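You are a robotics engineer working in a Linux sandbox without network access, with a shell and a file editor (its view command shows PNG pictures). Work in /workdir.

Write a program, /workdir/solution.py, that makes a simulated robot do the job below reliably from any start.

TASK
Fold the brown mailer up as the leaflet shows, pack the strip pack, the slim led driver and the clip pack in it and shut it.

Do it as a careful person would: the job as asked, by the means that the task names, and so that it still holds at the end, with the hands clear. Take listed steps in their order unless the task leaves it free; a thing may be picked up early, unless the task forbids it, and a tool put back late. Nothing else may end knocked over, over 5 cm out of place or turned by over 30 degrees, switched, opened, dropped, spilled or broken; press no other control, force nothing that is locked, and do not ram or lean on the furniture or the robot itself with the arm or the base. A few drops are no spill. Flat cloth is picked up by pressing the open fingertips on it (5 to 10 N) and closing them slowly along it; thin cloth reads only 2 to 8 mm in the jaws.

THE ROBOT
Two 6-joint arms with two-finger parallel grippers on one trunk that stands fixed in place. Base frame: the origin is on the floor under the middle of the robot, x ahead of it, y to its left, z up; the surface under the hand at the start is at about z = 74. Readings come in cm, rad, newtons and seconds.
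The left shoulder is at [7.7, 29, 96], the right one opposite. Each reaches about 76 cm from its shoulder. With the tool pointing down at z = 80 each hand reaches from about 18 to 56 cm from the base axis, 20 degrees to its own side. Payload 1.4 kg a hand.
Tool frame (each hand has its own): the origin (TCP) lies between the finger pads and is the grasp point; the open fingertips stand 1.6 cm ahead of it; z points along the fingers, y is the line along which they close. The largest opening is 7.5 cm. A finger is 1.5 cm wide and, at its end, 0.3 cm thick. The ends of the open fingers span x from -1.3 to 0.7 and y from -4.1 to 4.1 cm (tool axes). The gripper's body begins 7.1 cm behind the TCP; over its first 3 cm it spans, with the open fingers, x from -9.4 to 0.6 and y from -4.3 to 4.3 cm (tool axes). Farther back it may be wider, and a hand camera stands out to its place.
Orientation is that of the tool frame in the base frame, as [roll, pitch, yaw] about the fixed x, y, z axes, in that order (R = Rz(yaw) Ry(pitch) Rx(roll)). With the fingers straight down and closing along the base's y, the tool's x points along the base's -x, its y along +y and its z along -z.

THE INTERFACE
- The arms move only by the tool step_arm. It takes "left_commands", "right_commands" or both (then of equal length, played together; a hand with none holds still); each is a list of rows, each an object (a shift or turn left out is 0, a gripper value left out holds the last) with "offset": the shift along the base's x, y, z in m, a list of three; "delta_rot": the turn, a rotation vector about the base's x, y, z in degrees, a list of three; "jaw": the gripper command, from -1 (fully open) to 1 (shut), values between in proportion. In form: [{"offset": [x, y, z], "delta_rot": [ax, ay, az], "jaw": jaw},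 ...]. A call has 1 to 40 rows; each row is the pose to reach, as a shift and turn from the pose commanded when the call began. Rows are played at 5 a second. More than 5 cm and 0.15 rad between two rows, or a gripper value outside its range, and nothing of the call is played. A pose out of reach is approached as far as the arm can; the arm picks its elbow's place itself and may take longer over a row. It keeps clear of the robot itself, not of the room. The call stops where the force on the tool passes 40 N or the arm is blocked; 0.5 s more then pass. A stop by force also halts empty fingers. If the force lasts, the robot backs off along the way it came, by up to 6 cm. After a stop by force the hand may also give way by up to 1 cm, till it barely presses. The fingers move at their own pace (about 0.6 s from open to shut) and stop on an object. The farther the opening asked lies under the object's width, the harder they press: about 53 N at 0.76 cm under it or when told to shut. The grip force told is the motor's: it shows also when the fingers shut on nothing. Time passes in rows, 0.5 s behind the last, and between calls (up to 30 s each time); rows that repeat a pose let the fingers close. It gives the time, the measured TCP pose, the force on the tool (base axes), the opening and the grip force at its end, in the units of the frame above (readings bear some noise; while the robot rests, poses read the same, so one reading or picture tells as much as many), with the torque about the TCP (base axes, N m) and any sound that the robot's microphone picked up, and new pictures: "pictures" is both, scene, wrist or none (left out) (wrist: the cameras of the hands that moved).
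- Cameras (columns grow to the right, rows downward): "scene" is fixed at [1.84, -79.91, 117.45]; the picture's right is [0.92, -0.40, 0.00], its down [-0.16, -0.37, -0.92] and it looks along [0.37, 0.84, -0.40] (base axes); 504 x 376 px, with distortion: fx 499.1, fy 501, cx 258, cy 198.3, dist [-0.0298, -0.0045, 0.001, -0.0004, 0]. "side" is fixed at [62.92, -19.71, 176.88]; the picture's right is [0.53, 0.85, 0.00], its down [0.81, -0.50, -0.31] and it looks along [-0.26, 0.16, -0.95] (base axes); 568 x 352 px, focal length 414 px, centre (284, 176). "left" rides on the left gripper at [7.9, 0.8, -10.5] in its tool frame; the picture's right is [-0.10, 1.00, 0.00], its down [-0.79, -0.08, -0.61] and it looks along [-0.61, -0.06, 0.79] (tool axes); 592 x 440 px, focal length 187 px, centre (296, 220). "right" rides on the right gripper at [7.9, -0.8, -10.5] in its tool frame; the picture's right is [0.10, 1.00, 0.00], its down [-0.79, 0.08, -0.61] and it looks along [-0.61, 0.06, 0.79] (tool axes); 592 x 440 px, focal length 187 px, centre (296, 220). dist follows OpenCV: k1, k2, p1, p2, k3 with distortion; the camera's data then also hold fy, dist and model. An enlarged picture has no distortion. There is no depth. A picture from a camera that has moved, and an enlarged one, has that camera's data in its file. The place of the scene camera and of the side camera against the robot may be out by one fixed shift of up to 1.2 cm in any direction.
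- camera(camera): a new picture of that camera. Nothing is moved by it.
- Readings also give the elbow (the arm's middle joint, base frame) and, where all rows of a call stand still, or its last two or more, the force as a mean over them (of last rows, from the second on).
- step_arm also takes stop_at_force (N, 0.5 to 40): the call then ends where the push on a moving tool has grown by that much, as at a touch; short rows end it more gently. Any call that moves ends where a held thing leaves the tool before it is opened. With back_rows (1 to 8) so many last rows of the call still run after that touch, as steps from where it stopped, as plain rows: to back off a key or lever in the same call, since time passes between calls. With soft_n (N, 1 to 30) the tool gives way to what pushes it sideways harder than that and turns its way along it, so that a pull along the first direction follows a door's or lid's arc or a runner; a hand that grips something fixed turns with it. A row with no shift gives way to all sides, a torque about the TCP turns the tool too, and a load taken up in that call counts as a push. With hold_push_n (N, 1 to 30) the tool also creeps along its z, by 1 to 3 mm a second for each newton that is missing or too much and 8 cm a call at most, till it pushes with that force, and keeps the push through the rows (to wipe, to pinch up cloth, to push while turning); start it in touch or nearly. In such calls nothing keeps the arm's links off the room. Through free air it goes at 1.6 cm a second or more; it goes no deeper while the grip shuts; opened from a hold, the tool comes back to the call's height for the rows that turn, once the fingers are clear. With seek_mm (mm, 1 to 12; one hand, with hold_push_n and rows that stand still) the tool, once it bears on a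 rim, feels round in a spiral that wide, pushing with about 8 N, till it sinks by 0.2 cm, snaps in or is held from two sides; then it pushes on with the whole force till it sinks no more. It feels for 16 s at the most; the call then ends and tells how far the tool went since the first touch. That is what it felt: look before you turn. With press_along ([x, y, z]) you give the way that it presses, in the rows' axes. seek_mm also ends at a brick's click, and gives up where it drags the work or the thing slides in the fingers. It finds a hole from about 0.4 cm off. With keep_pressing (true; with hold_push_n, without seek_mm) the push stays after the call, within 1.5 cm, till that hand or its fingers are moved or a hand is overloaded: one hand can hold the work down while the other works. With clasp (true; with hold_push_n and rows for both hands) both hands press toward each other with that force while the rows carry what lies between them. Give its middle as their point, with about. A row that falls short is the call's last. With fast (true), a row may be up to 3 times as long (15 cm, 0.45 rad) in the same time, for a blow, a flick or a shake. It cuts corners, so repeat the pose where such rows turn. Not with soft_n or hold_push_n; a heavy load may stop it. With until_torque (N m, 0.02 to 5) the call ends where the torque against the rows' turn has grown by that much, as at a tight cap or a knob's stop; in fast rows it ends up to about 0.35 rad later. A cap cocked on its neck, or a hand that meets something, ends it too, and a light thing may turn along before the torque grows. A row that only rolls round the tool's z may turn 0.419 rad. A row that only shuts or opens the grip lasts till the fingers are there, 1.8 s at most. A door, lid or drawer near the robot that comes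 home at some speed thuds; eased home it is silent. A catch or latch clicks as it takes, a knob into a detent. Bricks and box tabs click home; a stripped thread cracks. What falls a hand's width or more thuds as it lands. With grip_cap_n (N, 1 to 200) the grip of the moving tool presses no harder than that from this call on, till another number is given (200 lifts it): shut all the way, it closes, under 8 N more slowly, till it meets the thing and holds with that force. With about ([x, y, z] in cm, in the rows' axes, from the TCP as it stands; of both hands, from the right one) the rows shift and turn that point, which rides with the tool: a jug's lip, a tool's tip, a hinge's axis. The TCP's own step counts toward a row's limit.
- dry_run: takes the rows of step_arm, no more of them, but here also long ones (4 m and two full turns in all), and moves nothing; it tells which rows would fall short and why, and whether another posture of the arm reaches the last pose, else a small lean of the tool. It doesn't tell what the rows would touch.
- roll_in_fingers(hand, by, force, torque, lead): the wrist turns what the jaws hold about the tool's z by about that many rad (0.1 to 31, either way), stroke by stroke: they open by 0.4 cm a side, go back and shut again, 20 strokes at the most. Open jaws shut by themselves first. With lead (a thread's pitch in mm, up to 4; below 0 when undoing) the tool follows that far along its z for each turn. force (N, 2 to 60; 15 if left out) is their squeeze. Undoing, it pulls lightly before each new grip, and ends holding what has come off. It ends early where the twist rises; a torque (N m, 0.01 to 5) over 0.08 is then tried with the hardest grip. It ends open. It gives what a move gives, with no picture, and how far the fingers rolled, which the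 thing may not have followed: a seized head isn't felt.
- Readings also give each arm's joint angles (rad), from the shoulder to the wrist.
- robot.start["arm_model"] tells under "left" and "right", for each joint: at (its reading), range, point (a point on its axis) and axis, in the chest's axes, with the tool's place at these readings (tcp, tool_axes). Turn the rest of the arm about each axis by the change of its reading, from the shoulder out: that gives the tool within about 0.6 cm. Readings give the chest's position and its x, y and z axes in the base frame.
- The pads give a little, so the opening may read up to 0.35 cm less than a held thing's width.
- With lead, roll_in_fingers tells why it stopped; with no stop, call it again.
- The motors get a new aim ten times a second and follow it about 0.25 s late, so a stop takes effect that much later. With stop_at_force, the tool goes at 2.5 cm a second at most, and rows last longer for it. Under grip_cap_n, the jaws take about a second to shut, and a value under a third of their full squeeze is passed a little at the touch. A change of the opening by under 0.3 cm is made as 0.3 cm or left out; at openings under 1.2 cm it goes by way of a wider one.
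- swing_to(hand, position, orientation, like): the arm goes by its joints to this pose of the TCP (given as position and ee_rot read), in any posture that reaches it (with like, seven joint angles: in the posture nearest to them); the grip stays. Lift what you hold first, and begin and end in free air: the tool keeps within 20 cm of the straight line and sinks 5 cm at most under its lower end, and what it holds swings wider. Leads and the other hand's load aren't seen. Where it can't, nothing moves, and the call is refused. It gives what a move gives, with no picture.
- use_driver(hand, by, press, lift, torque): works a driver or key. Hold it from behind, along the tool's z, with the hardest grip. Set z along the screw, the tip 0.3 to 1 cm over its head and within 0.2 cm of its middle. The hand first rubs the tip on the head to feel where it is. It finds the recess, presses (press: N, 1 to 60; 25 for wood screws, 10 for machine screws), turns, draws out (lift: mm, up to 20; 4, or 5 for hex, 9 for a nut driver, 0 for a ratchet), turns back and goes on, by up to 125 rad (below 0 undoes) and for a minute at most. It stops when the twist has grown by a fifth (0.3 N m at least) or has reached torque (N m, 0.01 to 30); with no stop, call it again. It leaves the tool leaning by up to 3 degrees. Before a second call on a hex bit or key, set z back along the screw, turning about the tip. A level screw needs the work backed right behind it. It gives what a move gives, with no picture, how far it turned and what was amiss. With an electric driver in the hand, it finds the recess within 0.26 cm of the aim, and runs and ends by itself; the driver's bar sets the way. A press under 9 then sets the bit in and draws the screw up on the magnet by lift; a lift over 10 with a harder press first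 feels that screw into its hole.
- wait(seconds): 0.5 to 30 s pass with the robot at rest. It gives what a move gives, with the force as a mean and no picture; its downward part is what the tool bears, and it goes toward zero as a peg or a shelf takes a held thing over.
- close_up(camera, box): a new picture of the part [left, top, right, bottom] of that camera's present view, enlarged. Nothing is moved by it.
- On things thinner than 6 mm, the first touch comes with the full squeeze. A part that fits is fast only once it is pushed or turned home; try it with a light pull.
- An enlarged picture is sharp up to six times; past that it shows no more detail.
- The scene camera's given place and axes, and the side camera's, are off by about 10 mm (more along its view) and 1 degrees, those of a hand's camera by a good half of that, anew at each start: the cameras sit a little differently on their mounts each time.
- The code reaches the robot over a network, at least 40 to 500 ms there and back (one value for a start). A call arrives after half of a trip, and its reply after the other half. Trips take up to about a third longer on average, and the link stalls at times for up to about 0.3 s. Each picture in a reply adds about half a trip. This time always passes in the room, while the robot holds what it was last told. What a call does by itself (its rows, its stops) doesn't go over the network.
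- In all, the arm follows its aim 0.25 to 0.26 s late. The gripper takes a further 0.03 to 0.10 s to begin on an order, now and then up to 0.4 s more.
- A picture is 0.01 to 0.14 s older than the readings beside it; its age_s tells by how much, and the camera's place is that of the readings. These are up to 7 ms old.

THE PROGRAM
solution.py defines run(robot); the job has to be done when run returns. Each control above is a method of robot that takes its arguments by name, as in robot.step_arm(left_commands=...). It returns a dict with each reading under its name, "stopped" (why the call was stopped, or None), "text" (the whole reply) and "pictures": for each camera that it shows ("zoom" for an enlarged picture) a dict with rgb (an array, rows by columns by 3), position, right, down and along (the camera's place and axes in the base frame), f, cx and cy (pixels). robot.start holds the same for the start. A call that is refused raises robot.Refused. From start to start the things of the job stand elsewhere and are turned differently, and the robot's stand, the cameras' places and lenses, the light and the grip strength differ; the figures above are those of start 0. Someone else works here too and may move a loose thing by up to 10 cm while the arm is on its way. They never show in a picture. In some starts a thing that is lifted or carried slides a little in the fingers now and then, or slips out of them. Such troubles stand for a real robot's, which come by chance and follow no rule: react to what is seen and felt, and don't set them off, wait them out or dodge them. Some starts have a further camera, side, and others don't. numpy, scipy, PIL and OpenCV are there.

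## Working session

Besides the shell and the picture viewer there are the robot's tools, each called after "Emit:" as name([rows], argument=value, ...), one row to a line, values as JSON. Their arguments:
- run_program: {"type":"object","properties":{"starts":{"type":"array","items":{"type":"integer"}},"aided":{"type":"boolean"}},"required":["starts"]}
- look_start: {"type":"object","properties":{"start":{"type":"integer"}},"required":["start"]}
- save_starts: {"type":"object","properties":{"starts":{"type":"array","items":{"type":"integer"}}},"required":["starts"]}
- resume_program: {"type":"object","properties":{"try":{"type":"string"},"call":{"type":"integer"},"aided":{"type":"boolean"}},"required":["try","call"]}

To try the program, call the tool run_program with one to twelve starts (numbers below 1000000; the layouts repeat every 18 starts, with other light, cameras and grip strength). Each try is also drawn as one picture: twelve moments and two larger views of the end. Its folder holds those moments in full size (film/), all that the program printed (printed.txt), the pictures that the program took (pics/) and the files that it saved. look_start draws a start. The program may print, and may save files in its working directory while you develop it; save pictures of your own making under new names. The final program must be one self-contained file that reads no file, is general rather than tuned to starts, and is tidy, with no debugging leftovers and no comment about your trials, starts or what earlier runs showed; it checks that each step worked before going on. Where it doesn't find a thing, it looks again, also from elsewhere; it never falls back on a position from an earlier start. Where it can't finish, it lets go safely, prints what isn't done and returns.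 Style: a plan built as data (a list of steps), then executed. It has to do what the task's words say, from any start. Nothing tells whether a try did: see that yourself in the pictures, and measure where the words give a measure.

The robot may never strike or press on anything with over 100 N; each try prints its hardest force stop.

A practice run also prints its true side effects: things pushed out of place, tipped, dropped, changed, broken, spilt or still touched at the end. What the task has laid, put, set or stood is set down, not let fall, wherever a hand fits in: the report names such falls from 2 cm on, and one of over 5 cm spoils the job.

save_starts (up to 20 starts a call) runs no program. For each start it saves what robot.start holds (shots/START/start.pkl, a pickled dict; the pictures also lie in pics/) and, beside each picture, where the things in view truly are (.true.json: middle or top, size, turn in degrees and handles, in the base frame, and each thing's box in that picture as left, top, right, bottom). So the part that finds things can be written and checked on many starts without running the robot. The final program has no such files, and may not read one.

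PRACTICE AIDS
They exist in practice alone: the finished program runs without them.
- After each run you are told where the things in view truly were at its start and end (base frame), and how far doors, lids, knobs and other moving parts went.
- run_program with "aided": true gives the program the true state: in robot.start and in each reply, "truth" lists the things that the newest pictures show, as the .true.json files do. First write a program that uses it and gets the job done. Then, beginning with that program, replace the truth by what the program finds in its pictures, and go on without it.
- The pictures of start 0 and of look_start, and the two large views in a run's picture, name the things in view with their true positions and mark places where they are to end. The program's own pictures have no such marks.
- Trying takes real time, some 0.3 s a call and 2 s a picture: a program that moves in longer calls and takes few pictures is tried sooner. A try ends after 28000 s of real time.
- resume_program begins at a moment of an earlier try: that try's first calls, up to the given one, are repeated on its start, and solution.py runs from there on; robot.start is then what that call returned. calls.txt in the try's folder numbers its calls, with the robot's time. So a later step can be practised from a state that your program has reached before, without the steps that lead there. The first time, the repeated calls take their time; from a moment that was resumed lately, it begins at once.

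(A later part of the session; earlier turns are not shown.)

```bash
cd /workdir && cat dev/rig.py dev/mot.py dev/card.py
```

```text
"""development rig: calibrated motion in the true frame, logging to a file, saved states"""
import os,pickle,numpy as np
from mot import *
from calib import *
import builtins
def log(*a):
    with open('log.txt','a') as f: builtins.print(*a,file=f)
import mot; mot.print=log
END=np.array([0.08,0,1.6])   # middle of the shut fingers' end
def tool(p,z,x,at=END):
    R=frame(z,x);return pose(np.asarray(p,float)-R@np.asarray(at,float),R)
def lean(az,tilt):
    """pointing direction: tilt degrees from straight down, toward azimuth az"""
    a,t=np.radians([az,tilt]);return np.array([np.sin(t)*np.cos(a),np.sin(t)*np.sin(a),-np.cos(t)])
def hz(az): return np.array([np.cos(np.radians(az)),np.sin(np.radians(az)),0])
class Rig(Bot):
    def __init__(s,robot):
        super().__init__(robot)
        s.resumed=s.r['clock']>0
        num=lambda k:np.array([float(a) for a in k.split('_')])
        if s.resumed:
            key='/workdir/states/'+min(os.listdir('/workdir/states'),key=lambda f:np.abs(num(f[:-4])-num(s.key())).sum())
            log('state off by',fmt(num(os.path.basename(key)[:-4])-num(s.key())))
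            s.__dict__.update(pickle.load(open(key,'rb')));log('resumed',key)
    def key(s): return '_'.join(str(v) for v in [s.r['clock'],*s.r['left_position'],*s.r['right_position']])
    def save(s,tag):
        s.call('wait',seconds=.5)
        os.makedirs('/workdir/states',exist_ok=True)
        pickle.dump({k:v for k,v in s.__dict__.items() if k not in('robot','r','resumed')},open('/workdir/states/%s.pkl'%s.key(),'wb'))
        log('SAVED',tag,'call',s.n,'t',s.r['clock'])
    def calibrate(s):
        s.B=base_from(s.truth);c=s.B[:3,3];s.start=None
        s.cal={h:ArmCal(h,inv(s.at(h))@View(s.r['pictures'][h]).T) for h in SIDE};views=[];tips=[]
        poses=[(0,14,14,0,10,0),(6,12,7,-50,35,60),(-2,17,5,-80,40,-50),(8,10,12,-20,25,-60),(2,13,6,-10,5,60),(10,17,9,-60,45,10),(0,10,4,-40,20,-10)]
        s.move(**{h:pose([c[0],SIDE[h]*16,92],DOWN) for h in SIDE})
        for k,(u,v,z,az,tilt,roll) in enumerate(poses):
            way={h:pose([c[0]+u,c[1]*.5+g*v,74+z+2],rot(np.cross([0,0,-1],hz(g*az))*np.radians(tilt))@rot([0,0,g*np.radians(roll)])@DOWN) for h,g in SIDE.items()}
            r=s.move(**way,hold=2,step=4,turn=.145,opts={'pictures':'wrist'})
            for h in SIDE:
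                v=View(r['pictures'][h]);cal=s.cal[h];q=ik(h,v.T@inv(cal.X0))
                C,n,med,H,_=fit_flat(v,s.B,cal.true_q(q)@cal.X,reach=(40,30,20,12,8,6,4,3,3))
                if n>120 and med<.35: views.append((h,q,inv(s.B)@C,weight(H)))
                t=find_tips(v,v.T@inv(cal.X),r[h+'_width']) if k>2 else None
                if t is not None: tips.append((h,r[h+'_width'],(t-v.c)/v.f))
                log('cal',h,n,round(med,2),None if t is None else fmt(t,1))
            res,_=solve(s.cal,views,tips,s.B,True)
        log('residuals',fmt(np.linalg.norm(res,axis=1),1))
        for h in SIDE: log(h,fmt(s.cal[h].x[:3]),fmt(np.degrees(s.cal[h].x[3:12])),fmt(s.cal[h].x[12:15]))
    def go(s,step=2.5,turn=.12,jaw=None,hold=0,opts={},**way):
        """like move, but the poses are true ones in the frame of the mailer's base (z from the table)"""
        W=s.W();way={h:([w] if np.ndim(w)==2 else list(w)) for h,w in way.items()}
        return s.move(step,turn,jaw,hold,opts,**{h:[s.cal[h].told(W@T) for T in w] for h,w in way.items()})
    def W(s): return s.B@pose([0,0,-TH/2])
    def now(s,h): return inv(s.W())@s.cal[h].true(s.at(h))
    def aim(s,h): return inv(s.W())@s.cal[h].true(s.cmd[h])
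    def tell(s,tag,*hands):
        out=[tag,f"#{s.n} t={s.r['clock']}"]
        for h in hands:
            p=apply(s.now(h),END);out+=[h,fmt(p),'lag',fmt(p-apply(s.aim(h),END)),'F',fmt(s.W()[:3,:3].T@s.r.get(h+'_mean force',s.r[h+'_force']),1)]
        m=s.last.get('brown mailer')
        if m: out+=['box',fmt(apply(inv(s.W()),m['centre']),1),round(m['yaw']+90-np.degrees(np.arctan2(s.B[1,0],s.B[0,0])),0),m['tilt']]
        log(*out,{short(k):round(v) for k,v in s.angles().items() if abs(v)>=1.5})
def short(n): return n.replace('left ','L').replace('right ','R').replace(' wall','').replace('front ear','fe').replace('back ear','be').replace('wall top','top').replace('lid wing','wing').replace(' flap','')
def shifted(T,d): return pose(T[:3,3]+d,T[:3,:3])
def jawof(w): return 1-2*w/7.5
def lower(p,z,x,w):
    """pose that puts the leading edge of the lower finger at p"""
    s=-np.sign(frame(z,x)[2,1]);return tool(p,z,x,at=[.08,s*w/2,1.6])
def turned(T,p,axis,deg): return hinge(p,np.array(axis,float)*np.radians(deg))@T
UP=np.array([0,0,1.])
def pry(b,h,P,az,R,tilt,N,top,x=180,w=2.,name=None,verbose=False):
    """friction lift; P: point of the hinge, az: outward direction, R: reach of the panel"""
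    e=hz(az);z=lean(az+180,tilt);t=np.cross(np.cross(z,UP),z);t=unit(t)
    F=lambda p:lower(p,z,hz(x),w);P=np.array([*P,.135])
    def at(th,N):
        d=e*np.cos(np.radians(th))+UP*np.sin(np.radians(th));f=-N*d
        return P+R*d+z*(f@z)/18+t*(f@t)/3.5
    b.go(**{h:[F(P+(R+2)*e+5*UP)]},jaw={h:jawof(w)},step=4)
    b.go(**{h:[F(P+(R+.8)*e+.7*UP),F(P+(R+.8)*e-.2*UP)]},step=1.5)
    b.go(**{h:[F(P+(R-.3)*e-.15*UP),F(at(-6,N))]},step=.3);b.tell('push',h)
    if verbose:
        for th in range(0,top+1,5): b.go(**{h:F(at(th,N))},step=.3);b.tell('  %d'%th,h)
    else: b.go(**{h:[F(at(th,N)) for th in range(0,top+1,5)]},step=.3);b.tell('top',h)
    b.go(**{h:[F(at(top,0)),F(at(top-8,0)+1.5*e)]},step=.5);b.tell('off')
def locate(b):
    """base pose from the truth"""
    T=b.last;ref={'front wall':(-5.9,0),'back wall':(5.9,0),'left outer wall':(0,9.84),'right outer wall':(0,-9.84)}
    m=T.get('brown mailer')
    if m is None: log('no truth');return
    A=[(0,0)];Q=[m['centre'][:2]]
    for k,p in ref.items():
        if 'brown mailer '+k in T: A.append(p);Q.append(T['brown mailer '+k]['pivot'][:2])
    A=np.array(A)@[1,1j];Q=np.array(Q)@[1,1j];z=np.sum((Q-Q.mean())*np.conj(A-A.mean()))+20*np.exp(1j*np.radians(m['yaw']+90))
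    a=np.angle(z);c=Q.mean()-A.mean()*np.exp(1j*a);b.B=pose([c.real,c.imag,74+TH/2],rot([0,0,a]));log('box at',fmt(b.B[:2,3]),round(np.degrees(a),1))
def drag(b,x,y,az,pts,depth=.35):
    goal=inv(b.W())@pose([x,y,74],rot([0,0,np.radians(az)]));Wi=inv(b.W())[:3,:3]
    R=lambda h,p:tool(p,Wi@lean(90*-SIDE[h],5),Wi@hz(180))
    b.go(**{h:R(h,[*p,4]) for h,p in pts.items()},jaw={'left':1,'right':1},step=4)
    b.go(**{h:R(h,[*p,TH-depth]) for h,p in pts.items()},step=1,hold=1);b.tell('press','left','right')
    way={h:[apply(blend(np.eye(4),goal,t),[*p,TH-depth]) for t in (.25,.5,.75,1)] for h,p in pts.items()}
    b.go(**{h:[R(h,p) for p in w] for h,w in way.items()},step=1,hold=1);b.tell('dragged','left','right')
    lag={h:(way[h][-1]-apply(b.now(h),END))*[1,1,0] for h in pts}
    b.go(**{h:R(h,w[-1]+lag[h]) for h,w in way.items()},step=.5,hold=1);b.tell('made up','left','right')
    at={h:apply(b.now(h),END) for h in pts}
    b.go(**{h:[R(h,[*p[:2],TH-depth]),R(h,[*p[:2],1]),R(h,[*p[:2],6])] for h,p in at.items()},step=1.5);locate(b)
def hold(b,h,u,v,az=None,tilt=8,depth=1.4,x=180):
    az=-80*SIDE[h] if az is None else az
    H=lambda z:tool([u,v,z],lean(az,tilt),hz(x))
    b.go(**{h:[H(8),H(1)]},jaw={h:1},step=3);b.go(**{h:H(-depth)},step=1);b.tell('hold',h)
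def rise(b,h,d=8):
    T=b.now(h);b.go(**{h:[shifted(T,[0,0,.5]),shifted(T,[0,0,d])]},step=3)
def pry(b,h,P,az,R,top,x=180,N=9,w=2.,tilt=50):
    """friction lift; P: point of the hinge, az: outward direction, R: reach of the panel"""
    e=hz(az);P=np.array([*P,.135])
    def at(th,N,r=R):
        z=lean(az+180,tilt-max(0,th-20));t=unit(np.cross(np.cross(z,UP),z))
        d=e*np.cos(np.radians(th))+UP*np.sin(np.radians(th));f=-N*d
        return lower(P+r*d+z*(f@z)/15+t*(f@t)/3.5,z,hz(x),w)
    F=lambda p:lower(p,lean(az+180,tilt),hz(x),w)
    b.go(**{h:[F(P+(R+2)*e+5*UP)]},jaw={h:jawof(w)},step=4)
    b.go(**{h:[F(P+(R+.8)*e+.7*UP),F(P+(R+.8)*e-.2*UP)]},step=1.5)
    b.go(**{h:[F(P+(R-.3)*e-.15*UP),at(-6,N)]},step=.3);b.tell('push',h)
    b.go(**{h:[at(th,N) for th in range(0,top+1,5)]},step=.4);b.tell('top',h)
    b.go(**{h:[at(top-15,0),at(top-20,0,R+1.5)]},step=.5);b.tell('off')
def arc(P,az,th,r,off=0):
    """point on a panel hinged at P that lay toward az; off is toward its outer face"""
    e=hz(az);a=np.radians(th);return np.array([*P,.135])+r*(e*np.cos(a)+UP*np.sin(a))+off*(e*np.sin(a)-UP*np.cos(a))
import numpy as np, pickle, re
from kin import *
def read_pose(r,h): return pose(r[h+'_position'],Ro.from_euler('xyz',r[h+'_ee_rot']).as_matrix())
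def read_q(r,h): return np.array(r[h+'_joint angles'])[[0,1,3,4,5,6]]
def blend(A,B,t): return pose(A[:3,3]+t*(B[:3,3]-A[:3,3]),rot(t*rotvec(B[:3,:3]@A[:3,:3].T))@A[:3,:3])
def glide(h,A,B):
    qa,qb=ik(h,A),ik(h,B)
    if qa is None or qb is None or np.linalg.norm(rotvec(B[:3,:3]@A[:3,:3].T))<1: return lambda t:blend(A,B,t)
    return lambda t:pose(A[:3,3]+t*(B[:3,3]-A[:3,3]),fk(h,qa+t*(qb-qa))[:3,:3])
class Short(Exception): pass
def fmt(a,n=2): return np.round(np.asarray(a,float),n).tolist()
class Bot:
    def __init__(s,robot):
        s.robot=robot;s.r=robot.start;s.n=0
        s.cmd={h:read_pose(s.r,h) for h in SIDE};s.truth={};s.note(s.r);s.log=[]
    def note(s,r):
        for t in r.get('truth',[]): s.truth[t['name']]=t
        s.last={t['name']:t for t in r.get('truth',[])}
    def at(s,h): return read_pose(s.r,h)
    def call(s,name,**k):
        r=getattr(s.robot,name)(**k);s.n+=name!='dry_run' or 1;s.note(r)
        if 'left_position' in r:
            s.r=r
            odd=[l for l in r['text'].split('\n') if not l.startswith(('clock','left_','right_','chest','left joints','right joints','stops so far'))]
            if odd: print('  note #%d:'%s.n,odd)
        return r
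    def rows(s,paths,jaw=None,**k):
        """paths: hand -> list of poses, one per row"""
        n=len(next(iter(paths.values())));i=0;s.short=False
        while i<n:
            a={}
            for h,P in paths.items():
                C=s.cmd[h];rows=[]
                for j,T in enumerate(P[i:i+40]):
                    d={'offset':((T[:3,3]-C[:3,3])/100).tolist(),'delta_rot':np.degrees(rotvec(T[:3,:3]@C[:3,:3].T)).tolist()}
                    if jaw and h in jaw: d['jaw']=float(np.clip(jaw[h][i+j] if np.ndim(jaw[h]) else jaw[h],-1,1))
                    rows.append(d)
                a[h+'_commands']=rows
            r=s.call('step_arm',**a,**k)
            if r['stopped'] and 'left the tool' in r['stopped'] and not getattr(s,'carrying',False):
                for h in paths: s.cmd[h]=s.at(h)
                i+=max(0,int(re.search(r'row (\d+)',r['stopped']).group(1))-1);s.slips=getattr(s,'slips',0)+1
                if s.slips>20: raise Short()
                continue
            if r['stopped'] or 'out of reach' in r['text']:
                print('  stopped:',r['stopped']);s.short=True
                for h in paths: s.cmd[h]=s.at(h)
                if 'stop_at_force' not in k: raise Short()
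                return r
            for h,P in paths.items(): s.cmd[h]=P[min(i+40,n)-1]
            with open('trace.pkl','ab') as f: pickle.dump((s.n,dict(s.cmd),{k:v for k,v in r.items() if k not in('pictures','text')}),f)
            i+=40
        return r
    def move(s,step=2.5,turn=0.12,jaw=None,hold=0,opts={},**way):
        """way: hand -> pose or list of poses (same count for both hands)"""
        way={h:([w] if np.ndim(w)==2 else list(w)) for h,w in way.items()}
        ends=[];paths={h:[] for h in way};cur={h:s.cmd[h] for h in way}
        for i in range(len(next(iter(way.values())))):
            n=1
            seg={h:glide(h,cur[h],way[h][i]) for h in way}
            for h in way:
                A,B=cur[h],way[h][i];R=[seg[h](t)[:3,:3] for t in np.linspace(0,1,7)]
                n=max(n,int(np.ceil(np.linalg.norm(B[:3,3]-A[:3,3])/step-1e-6)),int(np.ceil(6*max(np.linalg.norm(rotvec(b@a.T)) for a,b in zip(R,R[1:]))/turn-1e-6)))
            for h in way:
                paths[h]+=[seg[h]((k+1)/n) for k in range(n)];cur[h]=way[h][i]
            ends.append(len(paths[h])-1)
        if jaw: jaw={h:(np.interp(np.arange(ends[-1]+1+hold),ends,j) if np.ndim(j) else j) for h,j in jaw.items()}
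        for h in way:
            paths[h]+=[paths[h][-1]]*hold
            m=min(margin(h,T) for T in paths[h])
            if m<-.02: print('  !! out of range',h,round(m,2),fmt(paths[h][-1][:3,3]));raise Short()
        return s.rows(paths,jaw,**opts)
    def dry(s,h,T):
        C=s.cmd[h]
        t=s.robot.dry_run(**{h+'_commands':[{'offset':((T[:3,3]-C[:3,3])/100).tolist(),'delta_rot':np.degrees(rotvec(T[:3,:3]@C[:3,:3].T)).tolist()}]})['text'];s.n+=1
        return t
    def cam(s,c):
        return s.call('camera',camera=c)['pictures'][c]
    def zoom(s,c,box):
        return s.call('close_up',camera=c,box=[int(b) for b in box])['pictures']['zoom']
    def show(s,tag,h):
        T=s.at(h);C=s.cmd[h]
        print(tag,f"#{s.n} t={s.r['clock']}",h,'p',fmt(T[:3,3]),'err',fmt(T[:3,3]-C[:3,3]),fmt(np.degrees(rotvec(T[:3,:3]@C[:3,:3].T)),1),'F',s.r.get(h+'_mean force',s.r[h+'_force']),'w',s.r[h+'_width'],s.r.get('sound',''))
    def angles(s):
        return {n.replace('brown mailer ',''):t['now'] for n,t in s.last.items() if 'now' in t}
def project(c,P):
    d=np.asarray(P,float)-c['position'];z=d@c['along']
    return np.stack([c['cx']+c['f']*(d@c['right'])/z,c['cy']+c.get('fy',c['f'])*(d@c['down'])/z],-1)
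def zoom_on(b,cam,P,size):
    c=b.robot.start["pictures"][cam] if cam in b.robot.start["pictures"] and cam not in SIDE else b.cam(cam)
    H,W=c['rgb'].shape[:2];x,y=project(c,P);w=max(c['f']*size/np.linalg.norm(np.asarray(P)-c['position']),W/6.);h=w*H/W
    w=min(w,W);h=min(h,H)
    x=np.clip(x,w/2,W-w/2);y=np.clip(y,h/2,H-h/2)
    return b.zoom(cam,[x-w/2,y-h/2,x+w/2,y+h/2])
DOWN=frame([0,0,-1],[-1,0,0])
import numpy as np, cv2
from kin import *
TH=0.27
def _mirror(poly,su,sv): return [(su*u,sv*v) for u,v in poly]
def _both(half): return half+[(u,-v) for u,v in half[::-1]]
def build():
    """name -> (parent, hinge point, hinge axis, outline) in the flat blank's frame"""
    P={'base':(None,None,None,[(5.9,9.84),(-5.9,9.84),(-5.9,-9.84),(5.9,-9.84)])}
    P['front']=('base',(-5.9,0),(0,1),_both([(-11.6,0.01),(-11.73,.5),(-12.1,.9),(-12.65,1.05),(-12.65,9.6),(-5.9,9.6)]))
    P['back']=('base',(5.9,0),(0,-1),_both([(12.7,9.6),(5.9,9.6)]))
    P['lid']=('back',(12.66,0),(0,-1),_both([(24.2,8.8),(12.66,8.8)]))
    P['tuck']=('lid',(24.15,0),(0,-1),_both([(30.3,6.1),(30.13,6.95),(29.65,7.65),(28.95,8.13),(28.1,8.3),(24.15,8.3)]))
    ear=[(6.3,9.49),(6.3,14.7),(6.65,15.05),(10.9,15.05),(12.25,12.6),(12.45,9.49)]
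    wing=[(13.05,8.7),(13.15,9.7),(13.55,10.7),(14.2,11.65),(15.15,12.65),(16.4,13.6),(17.9,14.55),(21.55,14.55),(23.55,8.7)]
    for h,s in SIDE.items():
        P[h+' front ear']=('front',(0,s*9.49),(s,0),_mirror(ear,-1,s))
        P[h+' back ear']=('back',(0,s*9.49),(s,0),_mirror(ear,1,s))
        P[h+' wing']=('lid',(0,s*8.7),(s,0),_mirror(wing,1,s))
        P[h+' outer']=('base',(0,s*9.84),(s,0),_mirror([(6.08,9.84),(6.08,16.62),(-6.08,16.62),(-6.08,9.84)],1,s))
        P[h+' top']=(h+' outer',(0,s*16.53),(s,0),_mirror([(5.68,16.53),(5.66,17.21),(-5.66,17.21),(-5.68,16.53)],1,s))
        P[h+' inner']=(h+' top',(0,s*17.21),(s,0),_mirror([(5.66,17.21),(5.33,23.83),(-5.33,23.83),(-5.66,17.21)],1,s))
    return P
PANELS=build();NAMES=list(PANELS);IDX={n:i for i,n in enumerate(NAMES)}
SLOTS=[[(a*1.92,s*9.02),(a*4.36,s*9.02),(a*4.36,s*9.46),(a*1.92,s*9.46)] for a in(1,-1) for s in(1,-1)]
def frames(B,ang):
    """pose of every panel; B is the base's (mid-plane), ang in degrees by name"""
    F={}
    for n,(par,p,a,_) in PANELS.items():
        F[n]=B if par is None else F[par]@hinge([*p,0],np.array([*a,0.])*np.radians(ang.get(n,0)))
    return F
def inside(poly,uv):
    poly=np.asarray(poly);a=poly[:,None];b=np.roll(poly,-1,0)[:,None];x,y=uv[None,:,0],uv[None,:,1]
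    cross=(a[...,1]>y)!=(b[...,1]>y)
    with np.errstate(all='ignore'): xs=a[...,0]+(y-a[...,1])*(b[...,0]-a[...,0])/(b[...,1]-a[...,1])
    return (cross&(x<xs)).sum(0)%2==1
def samples(gap=0.5):
    """points on the outlines: panel, place, outward normal, and whether the edge is a cut (1) or a crease (0)"""
    out=[]
    def walk(i,poly,sign):
        poly=np.array(poly,float);area=np.sum(poly[:,0]*np.roll(poly[:,1],-1)-poly[:,1]*np.roll(poly[:,0],-1))
        for a,b in zip(poly,np.roll(poly,-1,0)):
            L=np.linalg.norm(b-a);t=(b-a)/L;nrm=sign*np.sign(area)*np.array([t[1],-t[0]]);k=int(round(L/gap))
            for j in range(k): out.append([i,*(a+(b-a)*(j+.5)/k),*nrm,1 if sign>0 else 2])
    for n in NAMES: walk(IDX[n],PANELS[n][3],1)
    for s in SLOTS: walk(0,s,-1)
    S=np.array(out);probe=S[:,1:3]+0.06*S[:,3:5]
    for n in NAMES:
        S[inside(PANELS[n][3],probe)&(S[:,0]!=IDX[n])&(S[:,5]==1),5]=0
    return S
S=samples()
class View:
    def __init__(s,pic):
        s.rgb=pic['rgb'];s.T=pose(pic['position'],np.stack([pic['right'],pic['down'],pic['along']],1))
        u,_,v=np.linalg.svd(s.T[:3,:3]);s.T[:3,:3]=u@v
        s.f=np.array([pic['f'],pic.get('fy',pic['f'])]);s.c=np.array([pic['cx'],pic['cy']])-.5;s.dist=np.array(pic.get('dist',np.zeros(5)),float)
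        im=s.rgb.astype(np.float32);s.lum=im.mean(2)
        s.warm=im[...,0]-im[...,2];s.hue=s.warm/(s.lum+8)
    def pix(s,P,T=None):
        d=apply(inv(s.T if T is None else T),P);z=np.maximum(d[...,2:],.5);x=d[...,:2]/z
        if s.dist.any():
            k1,k2,p1,p2,_=s.dist;r=np.minimum((x*x).sum(-1,keepdims=True),2);a,b=x[...,:1],x[...,1:]
            x=x*(1+k1*r+k2*r*r)+np.concatenate([2*p1*a*b+p2*(r+2*a*a),p1*(r+2*b*b)+2*p2*a*b],-1)
        return x*s.f+s.c
    def get(s,im,px):
        px=px.astype(np.float32);sh=px.shape[:-1];px=px.reshape(-1,sh[-1],2) if len(sh)>1 else px[None]
        return cv2.remap(im,px[...,0],px[...,1],cv2.INTER_LINEAR,borderValue=np.nan).reshape(sh)
def twist(x): return pose(x[:3],rot(x[3:6]))
def fit_flat(v,B,T,reach=(25,16,10,6,4,3,3),dbg=False):
    """true camera pose from the flat blank's outline"""
    E=S[S[:,5]>0];gapedge=(np.abs(np.abs(E[:,1])-6.2)<.25)&(np.abs(E[:,2])<15.1)&(np.abs(E[:,2])>9.4)&(E[:,5]==1)
    E=E[~gapedge]
    P=apply(B,np.c_[E[:,1:3],np.full(len(E),TH/2)]);Tn=np.c_[-E[:,4],E[:,3],0*E[:,0]]@B[:3,:3].T;Nn=np.c_[E[:,3:5],0*E[:,0]]@B[:3,:3].T
    x=np.zeros(6);prior=1/np.array([2,2,2,.1,.1,.1])
    for R in reach:
        C=T@twist(x);p=v.pix(P,C);t=v.pix(P+.05*Tn,C)-p;t/=np.linalg.norm(t,axis=1,keepdims=True)+1e-9
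        n=np.c_[t[:,1],-t[:,0]];o=((v.pix(P+.05*Nn,C)-p)*n).sum(1);n*=np.sign(o)[:,None]
        k=np.arange(-R-3,R+3.01,.5);q=p[:,None]+k[None,:,None]*n[:,None]
        w=v.get(v.warm,q);l=v.get(v.lum,q);h=v.get(v.hue,q)
        g=w[:,4:-8]-w[:,8:-4];kk=k[6:-6]
        ok=(h[:,:-12]>.33)&(h[:,12:]<h[:,:-12]-.17)&(l[:,12:]>.33*l[:,:-12])
        slot=E[:,5]==2;ok[slot]=(h[slot,:-12]>.33)&(R<=4)&(np.abs(o[slot,None])*20*.44>3)
        g=np.where(ok&np.isfinite(g),g,0);sc=g*np.exp(-.5*(kk/R)**2);j=np.clip(sc.argmax(1),1,len(kk)-2);i=np.arange(len(j))
        a,b,c=g[i,j-1],g[i,j],g[i,j+1];d=kk[j]+.5*np.clip(.5*(a-c)/np.minimum(a-2*b+c,-1e-6),-.5,.5)
        use=(b>12)&(apply(inv(C),P)[:,2]>2)
        tgt=(p*n).sum(1)+d;Pu,nu,tu=P[use],n[use],tgt[use]
        f=lambda y:(v.pix(Pu,T@twist(y))*nu).sum(1)-tu
        for it in range(3):
            r=f(x);J=np.stack([(f(x+1e-5*e)-r)/1e-5 for e in np.eye(6)],1);W=1/(1+(r/(R/5))**2)/(R/3)**2
            H=J.T@(J*W[:,None])+np.diag(prior**2);x=x-np.linalg.solve(H,J.T@(W*r)+prior**2*x)
    r=f(x);return T@twist(x),int((np.abs(r)<1).sum()),float(np.median(np.abs(r))),H,(np.nonzero(use)[0],r,E)
def draw(v,F,T=None,scale=1):
    im=cv2.resize(v.rgb[...,::-1],None,fx=scale,fy=scale,interpolation=cv2.INTER_CUBIC).copy()
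    for n in NAMES:
        E=S[S[:,0]==IDX[n]];P=apply(F[n],np.c_[E[:,1:3],np.full(len(E),TH/2)])
        for (x,y),z in zip((v.pix(P,T)+.5)*scale-.5,apply(inv(v.T if T is None else T),P)[:,2]):
            if z>1 and abs(x)<5000 and abs(y)<5000: cv2.circle(im,(int(round(x)),int(round(y))),1,(255,0,0),-1)
    return im
def true_base(s):
    import json,glob
    T={}
    for f in glob.glob(f'/workdir/shots/{s%18}/pics/*.true.json'):
        for t in json.load(open(f))['things']: T[t['name']]=t
    return base_from(T)
def base_from(T):
    ref={'front wall':(-5.9,0),'back wall':(5.9,0),'lid':(12.66,0)}
    for h,s in SIDE.items(): ref.update({h+' outer wall':(0,s*9.84),h+' wall top':(0,s*16.53),h+' inner wall':(0,s*17.21),h+' front ear':(-9.32,s*9.49),h+' back ear':(9.32,s*9.49)})
    A=[(0,0)];Q=[T['brown mailer']['centre'][:2]]
    for k,p in ref.items():
        if 'brown mailer '+k in T: A.append(p);Q.append(T['brown mailer '+k]['pivot'][:2])
    A=np.array(A)@[1,1j];Q=np.array(Q)@[1,1j];a=np.angle(np.sum((Q-Q.mean())*np.conj(A-A.mean())));c=Q.mean()-A.mean()*np.exp(1j*a)
    return pose([c.real,c.imag,74+TH/2],rot([0,0,a]))
```

```bash
cd /workdir && cat dev/kin.py dev/calib.py dev/clear.py dev/mock.py; cat L P TR; ls runs/059_start2 runs/059_start2/*; cat runs/057_start2/solution.py 2>/dev/null
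```

```text
import numpy as np
from scipy.spatial.transform import Rotation as Ro
SIDE={'left':1,'right':-1}
LO=np.array([-2.583,-1.535,0.035,-1.535,0.035,-2.059]);HI=np.array([3.019,2.059,3.054,1.535,3.106,2.059])
def rot(v):
    v=np.asarray(v,float);a=np.sqrt(v@v)
    if a<1e-12: return np.eye(3)
    x,y,z=v/a;K=np.array([[0,-z,y],[z,0,-x],[-y,x,0]])
    return np.eye(3)+np.sin(a)*K+(1-np.cos(a))*K@K
def rotvec(R): return Ro.from_matrix(R).as_rotvec()
def pose(p=(0,0,0),R=None):
    T=np.eye(4);T[:3,3]=p
    if R is not None:T[:3,:3]=R
    return T
def inv(T):
    R=T[:3,:3].T;return pose(-R@T[:3,3],R)
def hinge(p,v):
    R=rot(v);p=np.asarray(p,float);return pose(p-R@p,R)
def apply(T,P): return np.asarray(P,float)@T[:3,:3].T+T[:3,3]
def unit(v): v=np.asarray(v,float);return v/np.linalg.norm(v)
def chain(hand):
    s=SIDE[hand];y=30.*s
    P=np.array([[6,y,92],[8,y,96],[8,y,122.4],[32.5,y,128.4],[39.9,y,128.4],[43.43,y,128.4]])
    A=np.array([[0,0,-s],[0,1,0],[0,1,0],[0,1,0],[0,0,s],[-s,0,0]],float)
    return P,A,pose([56.53,y,124.0],np.array([[0,0,1],[0,1,0],[-1,0,0.]]))
Q0=np.array([0,0,np.pi/2,0,np.pi/2,0])
def fk(hand,q,full=False):
    P,A,E=chain(hand);T=np.eye(4);ps=[];ax=[]
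    for j in range(6):
        ps.append(apply(T,P[j]));ax.append(T[:3,:3]@A[j])
        T=T@hinge(P[j],A[j]*(q[j]-Q0[j]))
    return (T@E,np.array(ps),np.array(ax)) if full else T@E
def ik(hand,T):
    """joint angles (may lie outside the ranges), or None when too far"""
    s=SIDE[hand];x,z=T[:3,0],T[:3,2]
    W=T[:3,3]-16.63*z-4.4*x-[6,30*s,96]
    az=np.arctan2(W[1],W[0]);e=np.array([np.cos(az),np.sin(az),0]);n=np.array([-e[1],e[0],0])
    yaw=np.arcsin(np.clip(z@n,-1,1));pitch=np.arctan2(-z[2],z@e)
    if pitch<-1.5: pitch+=2*np.pi
    r=W@e-2-7.4*np.cos(pitch);h=W[2]+7.4*np.sin(pitch)
    L1,L2=26.4,np.hypot(24.5,6);d=np.hypot(r,h)
    if d>=L1+L2-1e-6 or d<3: return None
    q2=np.arctan2(r,h)-np.arccos((L1**2+d*d-L2**2)/(2*L1*d))
    bend=np.pi-np.arccos((L1**2+L2**2-d*d)/(2*L1*L2))
    q3=bend+np.arctan2(6,24.5)
    q4=pitch-q2-(q3-np.pi/2)
    x0=-np.sin(pitch)*e-np.cos(pitch)*np.array([0,0,1.])
    roll=np.arctan2(np.cross(x0,x)@z,x0@x)
    return np.array([-s*az,q2,q3,q4,np.pi/2+s*yaw,-s*roll])
def margin(hand,T):
    q=ik(hand,T)
    return -9 if q is None else float(np.min(np.minimum(q-LO,HI-q)))
def frame(z,x):
    z=unit(z);x=np.asarray(x,float);x=unit(x-(x@z)*z)
    return np.stack([x,np.cross(z,x),z],1)
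if __name__=='__main__':
    rng=np.random.default_rng(0)
    for h in SIDE:
        e=0
        for i in range(300):
            q=rng.uniform([-1,-.5,.6,-1.4,.3,-2],[1,1.2,2.2,1.4,2.8,2]);T=fk(h,q);q2=ik(h,T)
            if np.abs(q2-q).max()>1e-6: e+=1
        print(e)
    print(fk('left',[0.54227, 0.27786, 1.61879, 1.24058, 1.56591, 0.53809]))
import numpy as np, cv2
from kin import *
from card import *
from scipy.optimize import least_squares
TIP=np.array([0.42,0.16,1.6])   # the corner of a fingertip that the hand's camera sees foremost
def find_tips(v,T,width):
    """pixels of the two fingertips' ends; T is the tool pose that goes with the view"""
    out=[];K=4
    for s in (-1,1):
        y=s*(width/2+TIP[1]);p=v.pix(apply(T,[TIP[0],y,TIP[2]]));back=v.pix(apply(T,[TIP[0],y+s*.2,TIP[2]-2.5]))
        L=np.linalg.norm(back-p);d=(back-p)/L;n=np.array([-d[1],d[0]]);R=1.1*L
        a=np.arange(-R,1.6*R,1/K*L/25);c=np.arange(-R,R,1/K*L/25)
        px=p+a[:,None,None]*d+c[None,:,None]*n;im=v.get(v.lum,px)
        if not np.isfinite(im).all(): return None
        dark=np.percentile(im[-len(a)//6:],8);light=np.median(im[:len(a)//3])
        if light<1.6*dark+10: return None
        _,lab=cv2.connectedComponents((im<(dark+light)/2).astype(np.uint8));k=np.bincount(lab[-1][lab[-1]>0]).argmax()
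        ys,xs=np.nonzero(lab==k);top=ys.min()
        if top==0: return None
        out.append(p+a[top]*d+c[xs[(ys>top+K)&(ys<top+3*K)]].mean()*n)
    return np.array(out)
class ArmCal:
    SIG=np.r_[[1.5,1.,.6],[.012]*3,[.015]*3,[.06]*3,[.6,.6,.9],[.012]*3]
    def __init__(s,hand,X0): s.hand=hand;s.X0=X0;s.set(np.zeros(18))
    def set(s,x):
        s.x=x;o=pose([6,30*SIDE[s.hand],92]);s.base=o@twist(x[:6])@inv(o);s.dq=x[6:12];s.X=s.X0@twist(x[12:18])
    def true_q(s,q): return s.base@fk(s.hand,q+s.dq)
    def true(s,T): return s.true_q(ik(s.hand,T))
    def joints(s,T):
        q=ik(s.hand,inv(s.base)@T);return None if q is None else q-s.dq
    def margin(s,T):
        q=s.joints(T);return -9 if q is None else float(np.min(np.minimum(q-LO,HI-q)))
    def told(s,T): return fk(s.hand,s.joints(T))
def solve(cals,views,tips,B,fixB=False):
    """views: (hand, q, camera pose in the blank's frame, weight matrix); tips: (hand, width, directions)"""
    hs=list(cals);N=18*len(hs)
    def res(x,parts=False):
        Bx=B@twist([x[N],x[N+1],0,0,0,x[N+2]]);r=[]
        for i,h in enumerate(hs): cals[h].set(x[18*i:18*i+18])
        for h,q,C,L in views:
            e=inv(Bx@C)@cals[h].true_q(q)@cals[h].X;r.append(L@np.r_[e[:3,3],rotvec(e[:3,:3])])
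        if parts: return np.array(r),Bx
        r=[a/(1+a@a/40)**.25 for a in r]
        for h,w,d in tips:
            P=apply(inv(cals[h].X),[[TIP[0],s*(w/2+TIP[1]),TIP[2]] for s in(-1,1)]);r.append((P[:,:2]/P[:,2:]-d).ravel()/.0015)
        return np.concatenate(r+[x[18*i:18*i+18]/ArmCal.SIG for i in range(len(hs))]+[x[N:]/(1e-3 if fixB else 10)])
    x=least_squares(res,np.r_[np.concatenate([cals[h].x for h in hs]),0,0,0],max_nfev=8).x
    return res(x,True)
def weight(H):
    """whitening of a view's pose error: the fit's own doubt plus that of the arm"""
    cov=np.linalg.inv(H)+np.diag([.05**2]*3+[.003**2]*3)
    return np.linalg.cholesky(np.linalg.inv(cov)).T
"""offline clearance of a hand against the mailer and the table (mailer frame, z from the table)"""
import numpy as np
from kin import *
from card import *
def _line(a,b,g=.35): a,b=np.array(a,float),np.array(b,float);n=max(2,int(np.linalg.norm(b-a)/g)+1);return a+(b-a)*np.linspace(0,1,n)[:,None]
def _finger():
    P=[]
    for z in np.r_[np.arange(1.6,-6.4,-.3),-6.4]:
        x0=np.interp(-z,[-1.6,3.6,5.2],[-.45,-5.5,-9.4]);t=np.interp(-z,[-1.6,1,5.1],[.22,.65,2.5])
        c=[(x0,0,z),(.6,0,z),(.6,t,z),(x0,t,z)]
        for a,b in zip(c,c[1:]+c[:1]): P.append(_line(a,b,.5))
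    return np.concatenate(P)
FINGER=_finger()
def _box(lo,hi,g=.8):
    A=[np.linspace(l,h,max(2,int((h-l)/g)+1)) for l,h in zip(lo,hi)];G=np.stack(np.meshgrid(*A),-1).reshape(-1,3)
    return G[(np.isclose(G,lo)|np.isclose(G,hi)).any(1)]
def _cyl(a,b,r,g=1.2):
    a,b=np.array(a,float),np.array(b,float);F=frame(b-a,[.3,.5,.81]);t=np.linspace(0,2*np.pi,14,endpoint=False)
    ring=np.cos(t)[:,None]*F[:,0]+np.sin(t)[:,None]*F[:,1]
    return np.concatenate([(_line(a,b,g)[:,None]+r*ring).reshape(-1,3),a+.5*r*ring,b+.5*r*ring])
RAIL=_box([-9.4,-4.4,-8.6],[.6,4.4,-6.4]);CYL=_cyl([-4.4,0,-8.6],[-4.4,0,-19.5],2.9)
CAM={h:np.concatenate([_box([7.2,.8*s-1.1,-13.3],[9.6,.8*s+1.1,-10.6],.6),_line([-1.5,0,-12.3],[8,.8*s,-12.3])]) for h,s in SIDE.items()}
def hand_parts(h,T,w,W):
    near=FINGER[:,2]>.7;P={}
    for s,n in((1,'+'),(-1,'-')):
        f=FINGER*[1,s,1]+[0,s*w/2,0];P['tip'+n]=apply(T,f[near]);P['fin'+n]=apply(T,f[~near])
    P.update(rail=apply(T,RAIL),cyl=apply(T,CYL),cam=apply(T,CAM[h]))
    q=ik(h,W@T)
    if q is not None:
        _,ps,ax=fk(h,q,True);ps=apply(inv(W),ps);ax=ax@W[:3,:3];a=ax[4]*-SIDE[h]*-1
        P['j5']=_cyl(ps[4]+3*a,ps[4]+9*a,3.4);P['j4']=_cyl(ps[3]-4*ax[3],ps[3]+4*ax[3],3.6);P['arm']=_cyl(ps[2],ps[3],3.2,2.5)
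    return P
def poly_dist(poly,Q):
    poly=np.asarray(poly,float);a=poly[:,None];d=np.roll(poly,-1,0)[:,None]-a;r=Q[None,:,:2]-a
    t=np.clip((r*d).sum(-1)/np.maximum((d*d).sum(-1),1e-9),0,1);e=np.linalg.norm(r-t[...,None]*d,axis=-1).min(0)
    e[inside(poly,Q[:,:2])]=0
    return np.hypot(e,Q[:,2])-TH/2
def clearance(h,T,w,ang,W,below=1.):
    F=frames(pose([0,0,TH/2]),ang);P=hand_parts(h,T,w,W);names=list(P);A=np.concatenate([P[n] for n in names]);lab=np.repeat(np.arange(len(names)),[len(P[n]) for n in names]);out={}
    for i,n in enumerate(names):
        z=P[n][:,2].min()
        if z<below: out['table',n]=z
    for n in NAMES:
        Q=apply(inv(F[n]),A);m=np.abs(Q[:,2])<below+.2
        if not m.any() or abs(F[n][2,2])>.999 and F[n][2,3]<.3: continue
        d=poly_dist(PANELS[n][3],Q[m])
        for i in np.unique(lab[m][d<below]): out[n,names[i]]=d[lab[m]==i].min()
    return out,P
def report(h,T,w,ang,W,below=.8,skip=()):
    c,P=clearance(h,T,w,ang,W,below);q=ik(h,W@T);m=margin(h,W@T)
    A=apply(W,np.concatenate([P[n] for n in P if n!='arm']));low=A[A[:,2]<95]
    j='' if q is None else 'j%d'%(np.argmin(np.minimum(q-LO,HI-q))+1)
    return 'm=%.2f%s xmin=%.0f '%(m,j,low[:,0].min() if len(low) else 99)+' '.join('%s/%s %.1f'%(a.replace('left ','L').replace('right ','R'),b,d) for (a,b),d in sorted(c.items(),key=lambda k:k[1]) if not(b[:3]=='tip' and (a in skip or 'all' in skip)))
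def gap(P,Q):
    from scipy.spatial import cKDTree
    return cKDTree(np.concatenate(list(P.values()))).query(np.concatenate(list(Q.values())))[0].min()
def Wof(x,y=0,az=0): return pose([x,y,74],rot([0,0,np.radians(az)]))
def worst(h,T,w,angs,W,skip=(),cap=3.,table=True):
    """smallest clearance over several states; the tips and, near them, the fingers may touch the panels in skip"""
    best=(cap,'')
    for A in angs:
        c,_=clearance(h,T,w,A,W,cap)
        for (a,p),d in c.items():
            if p[:3] in('tip','fin') and (a in skip): 
                if p[:3]=='tip' or d>.2: continue
            if d<best[0]: best=(d,a+'/'+p)
    return best
def search(f,x0,sig,n=300,seed=0,lo=None,hi=None):
    rng=np.random.default_rng(seed);x=np.array(x0,float);fx=f(x);sig=np.array(sig,float)
    for i in range(n):
        y=x+sig*rng.standard_normal(len(x))*rng.choice([1,.4,.15])
        if lo is not None: y=np.clip(y,lo,hi)
        fy=f(y)
        if fy[0]>=fx[0]: x,fx=y,fy
    return np.round(x,1).tolist(),fx
"""dry check of solution.py from a saved state: python3 dev/mock.py <clock of the state>"""
import sys,os,glob,pickle,runpy,numpy as np
sys.path.insert(0,'/workdir/dev');os.chdir('/workdir/tmp')
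from paths import *
import paths,rig
f=sorted(glob.glob('/workdir/states/%s*'%sys.argv[1]),key=os.path.getmtime)[-1];st=pickle.load(open(f,'rb'));k=[float(a) for a in os.path.basename(f)[:-4].split('_')]
class R:
    def __init__(s):
        s.T={h:st['cmd'][h].copy() for h in SIDE};s.w={h:0 for h in SIDE};s.t=k[0];s.start=s.reply();s.start.update(left_position=k[1:4],right_position=k[4:7])
    def reply(s):
        r={'clock':round(s.t,1),'stopped':None,'text':'','pictures':{}}
        for h in SIDE: r.update({h+'_position':s.T[h][:3,3].tolist(),h+'_ee_rot':Ro.from_matrix(s.T[h][:3,:3]).as_euler('xyz').tolist(),h+'_force':[0,0,0],h+'_width':.2,h+'_grasp_force':0})
        return r
    def step_arm(s,**a):
        for h in SIDE:
            rows=a.get(h+'_commands')
            if rows:
                d=rows[-1];s.T[h]=pose(s.T[h][:3,3]+100*np.array(d['offset']),rot(np.radians(d['delta_rot']))@s.T[h][:3,:3]);n=len(rows)
        s.t+=n*.2+.7;return s.reply()
    def wait(s,seconds): s.t+=seconds;return s.reply()
Rig.save=lambda s,t:None;paths.snap=lambda *a,**k:None;Rig.cam=lambda s,c:None
Rig.tell=lambda s,tag,*h:setattr(s,'tag',tag)
paths.locate=rig.locate=lambda b:None
if os.path.exists('log.txt'): os.remove('log.txt')
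r=R();runpy.run_path('/workdir/solution.py')['run'](r)
print('mock time',round(r.t-k[0]),[l.strip() for l in open('log.txt') if '!!' in l or 'ABORT' in l])
#!/bin/bash
# show the log of the newest run(s)
d=$(ls -dt /workdir/runs/*/ | head -1); echo $d; cat $d/log.txt | cut -c1-${1:-260}
#!/bin/bash
# montage of the newest run's pictures: P pattern cols scale
d=$(ls -dt /workdir/runs/*/ | head -1)
python3 -c "
import cv2,sys,glob,re
sys.path.insert(0,'/workdir/tmp')
from mont import mont
f=[x for x in sorted(glob.glob('$d/pics/*.png')) if re.search('${1:-zoom}',x.split('/')[-1]) and not x.split('/')[-1].startswith('000')][${4:-:}];print([x.split('/')[-1] for x in f])
cv2.imwrite('/workdir/tmp/a.png',mont([cv2.imread(x) for x in f],${2:-2},${3:-1}))"
#!/usr/bin/env python3
# angles per call in the newest run: TR name name ...
import sys,glob,os,pickle
d=max(glob.glob('/workdir/runs/*/'),key=os.path.getmtime);f=open(d+'trace.pkl','rb')
while True:
    try: n,c,r=pickle.load(f)
    except EOFError: break
    T={t['name'].replace('brown mailer ',''):t.get('now') for t in r.get('truth',[])}
    print(n,r['clock'],[T.get(k) for k in sys.argv[1:]],len(T))
runs/059_start2/calls.txt
runs/059_start2/film.png
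runs/059_start2/log.txt
runs/059_start2/printed.txt
runs/059_start2/solution.py
runs/059_start2/trace.pkl

runs/059_start2:
calls.txt
film
film.png
log.txt
pics
printed.txt
solution.py
trace.pkl

runs/059_start2/film:
00_221s.png
01_221s.png
02_237s.png
03_237s.png
04_251s.png
05_251s.png
06_265s.png
07_265s.png
08_273s.png
09_273s.png
10_274s.png
11_274s.png

runs/059_start2/pics:
146_scene.json
146_scene.png
147_zoom.json
147_zoom.png
import sys;sys.path.insert(0,'/workdir/dev')
from paths import *
@guarded
def run(b):
    h='left';o=other(h);s=SIDE[h];b.n=52
    P=lambda th,ep,back=0:pinch(th,ep,46,3.7,2.1,back)
    b.B=pose([44.57,-1.38,74+TH/2],rot([0,0,np.radians(-8.4)]));b.cmd={o:b.cal[o].told(b.W()@side(o,P(63,0))),h:b.at(h)}
    G(b,h,[tool([-2,20,17],lean(-80,30),hz(180)),shifted(scoop(56,-13,8,5),[0,3,0])],5,'round',step=4)
    G(b,h,[scoop(56,-13.8,4,5),scoop(55,-13.4,.8,5),scoop(50,-10,.7,5)],5,'under',step=1.2)
    G(b,h,[scoop(50,-9.6,2.5,5),scoop(50,-9.6,2.5,2.5),scoop(50,-8.4,2.9,.3)],[5,2.5,0],'clamp',step=.4,hold=3);need(b,h)
    G(b,o,P(63,0),3,hold=2);G(b,o,[P(63,0,5),shifted(P(63,0,5),[-3,3,6])],3,'free',step=2)
    G(b,h,[shifted(clamp(th=a),[0,0,1]) for a in(60,75,94)],0,'upright',step=1.2,hold=1)
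    need(b,h);touch_down(b,h,side(h,shifted(clamp(th=94),[0,0,1])));log(fmt(b.now(h)[:3,3]),fmt(clamp()[:3,3]))
    locate(b);carry(b,h,40,0,0);locate(b);C=clamp();C[2,3]=b.now(h)[2,3];settle(b,h,C,1,-.2);locate(b)
    b.save('clamped')
    fold_ear(b,o,'back',b.angles().get('back wall',72),-4)
    fold_ear(b,o,'front',90,0);locate(b)
    G(b,o,clamp(7),4,step=3);G(b,o,clamp(),4,'in',step=1.5);G(b,o,clamp(),0,'clamp',hold=2);need(b,o)
    A=b.now(h);b.go(**{h:A},jaw={h:jawof(3)},hold=2);b.go(**{h:A@pose([0,0,-7])},step=3)
    settle(b,o,clamp(),1,-.3);locate(b);b.save('swapped')
    fold_ear(b,h,'back',b.angles().get('back wall',72),-4)
    fold_ear(b,h,'front',90,0);locate(b)
    b.tell('',o);snap(b);b.save('ears')
```

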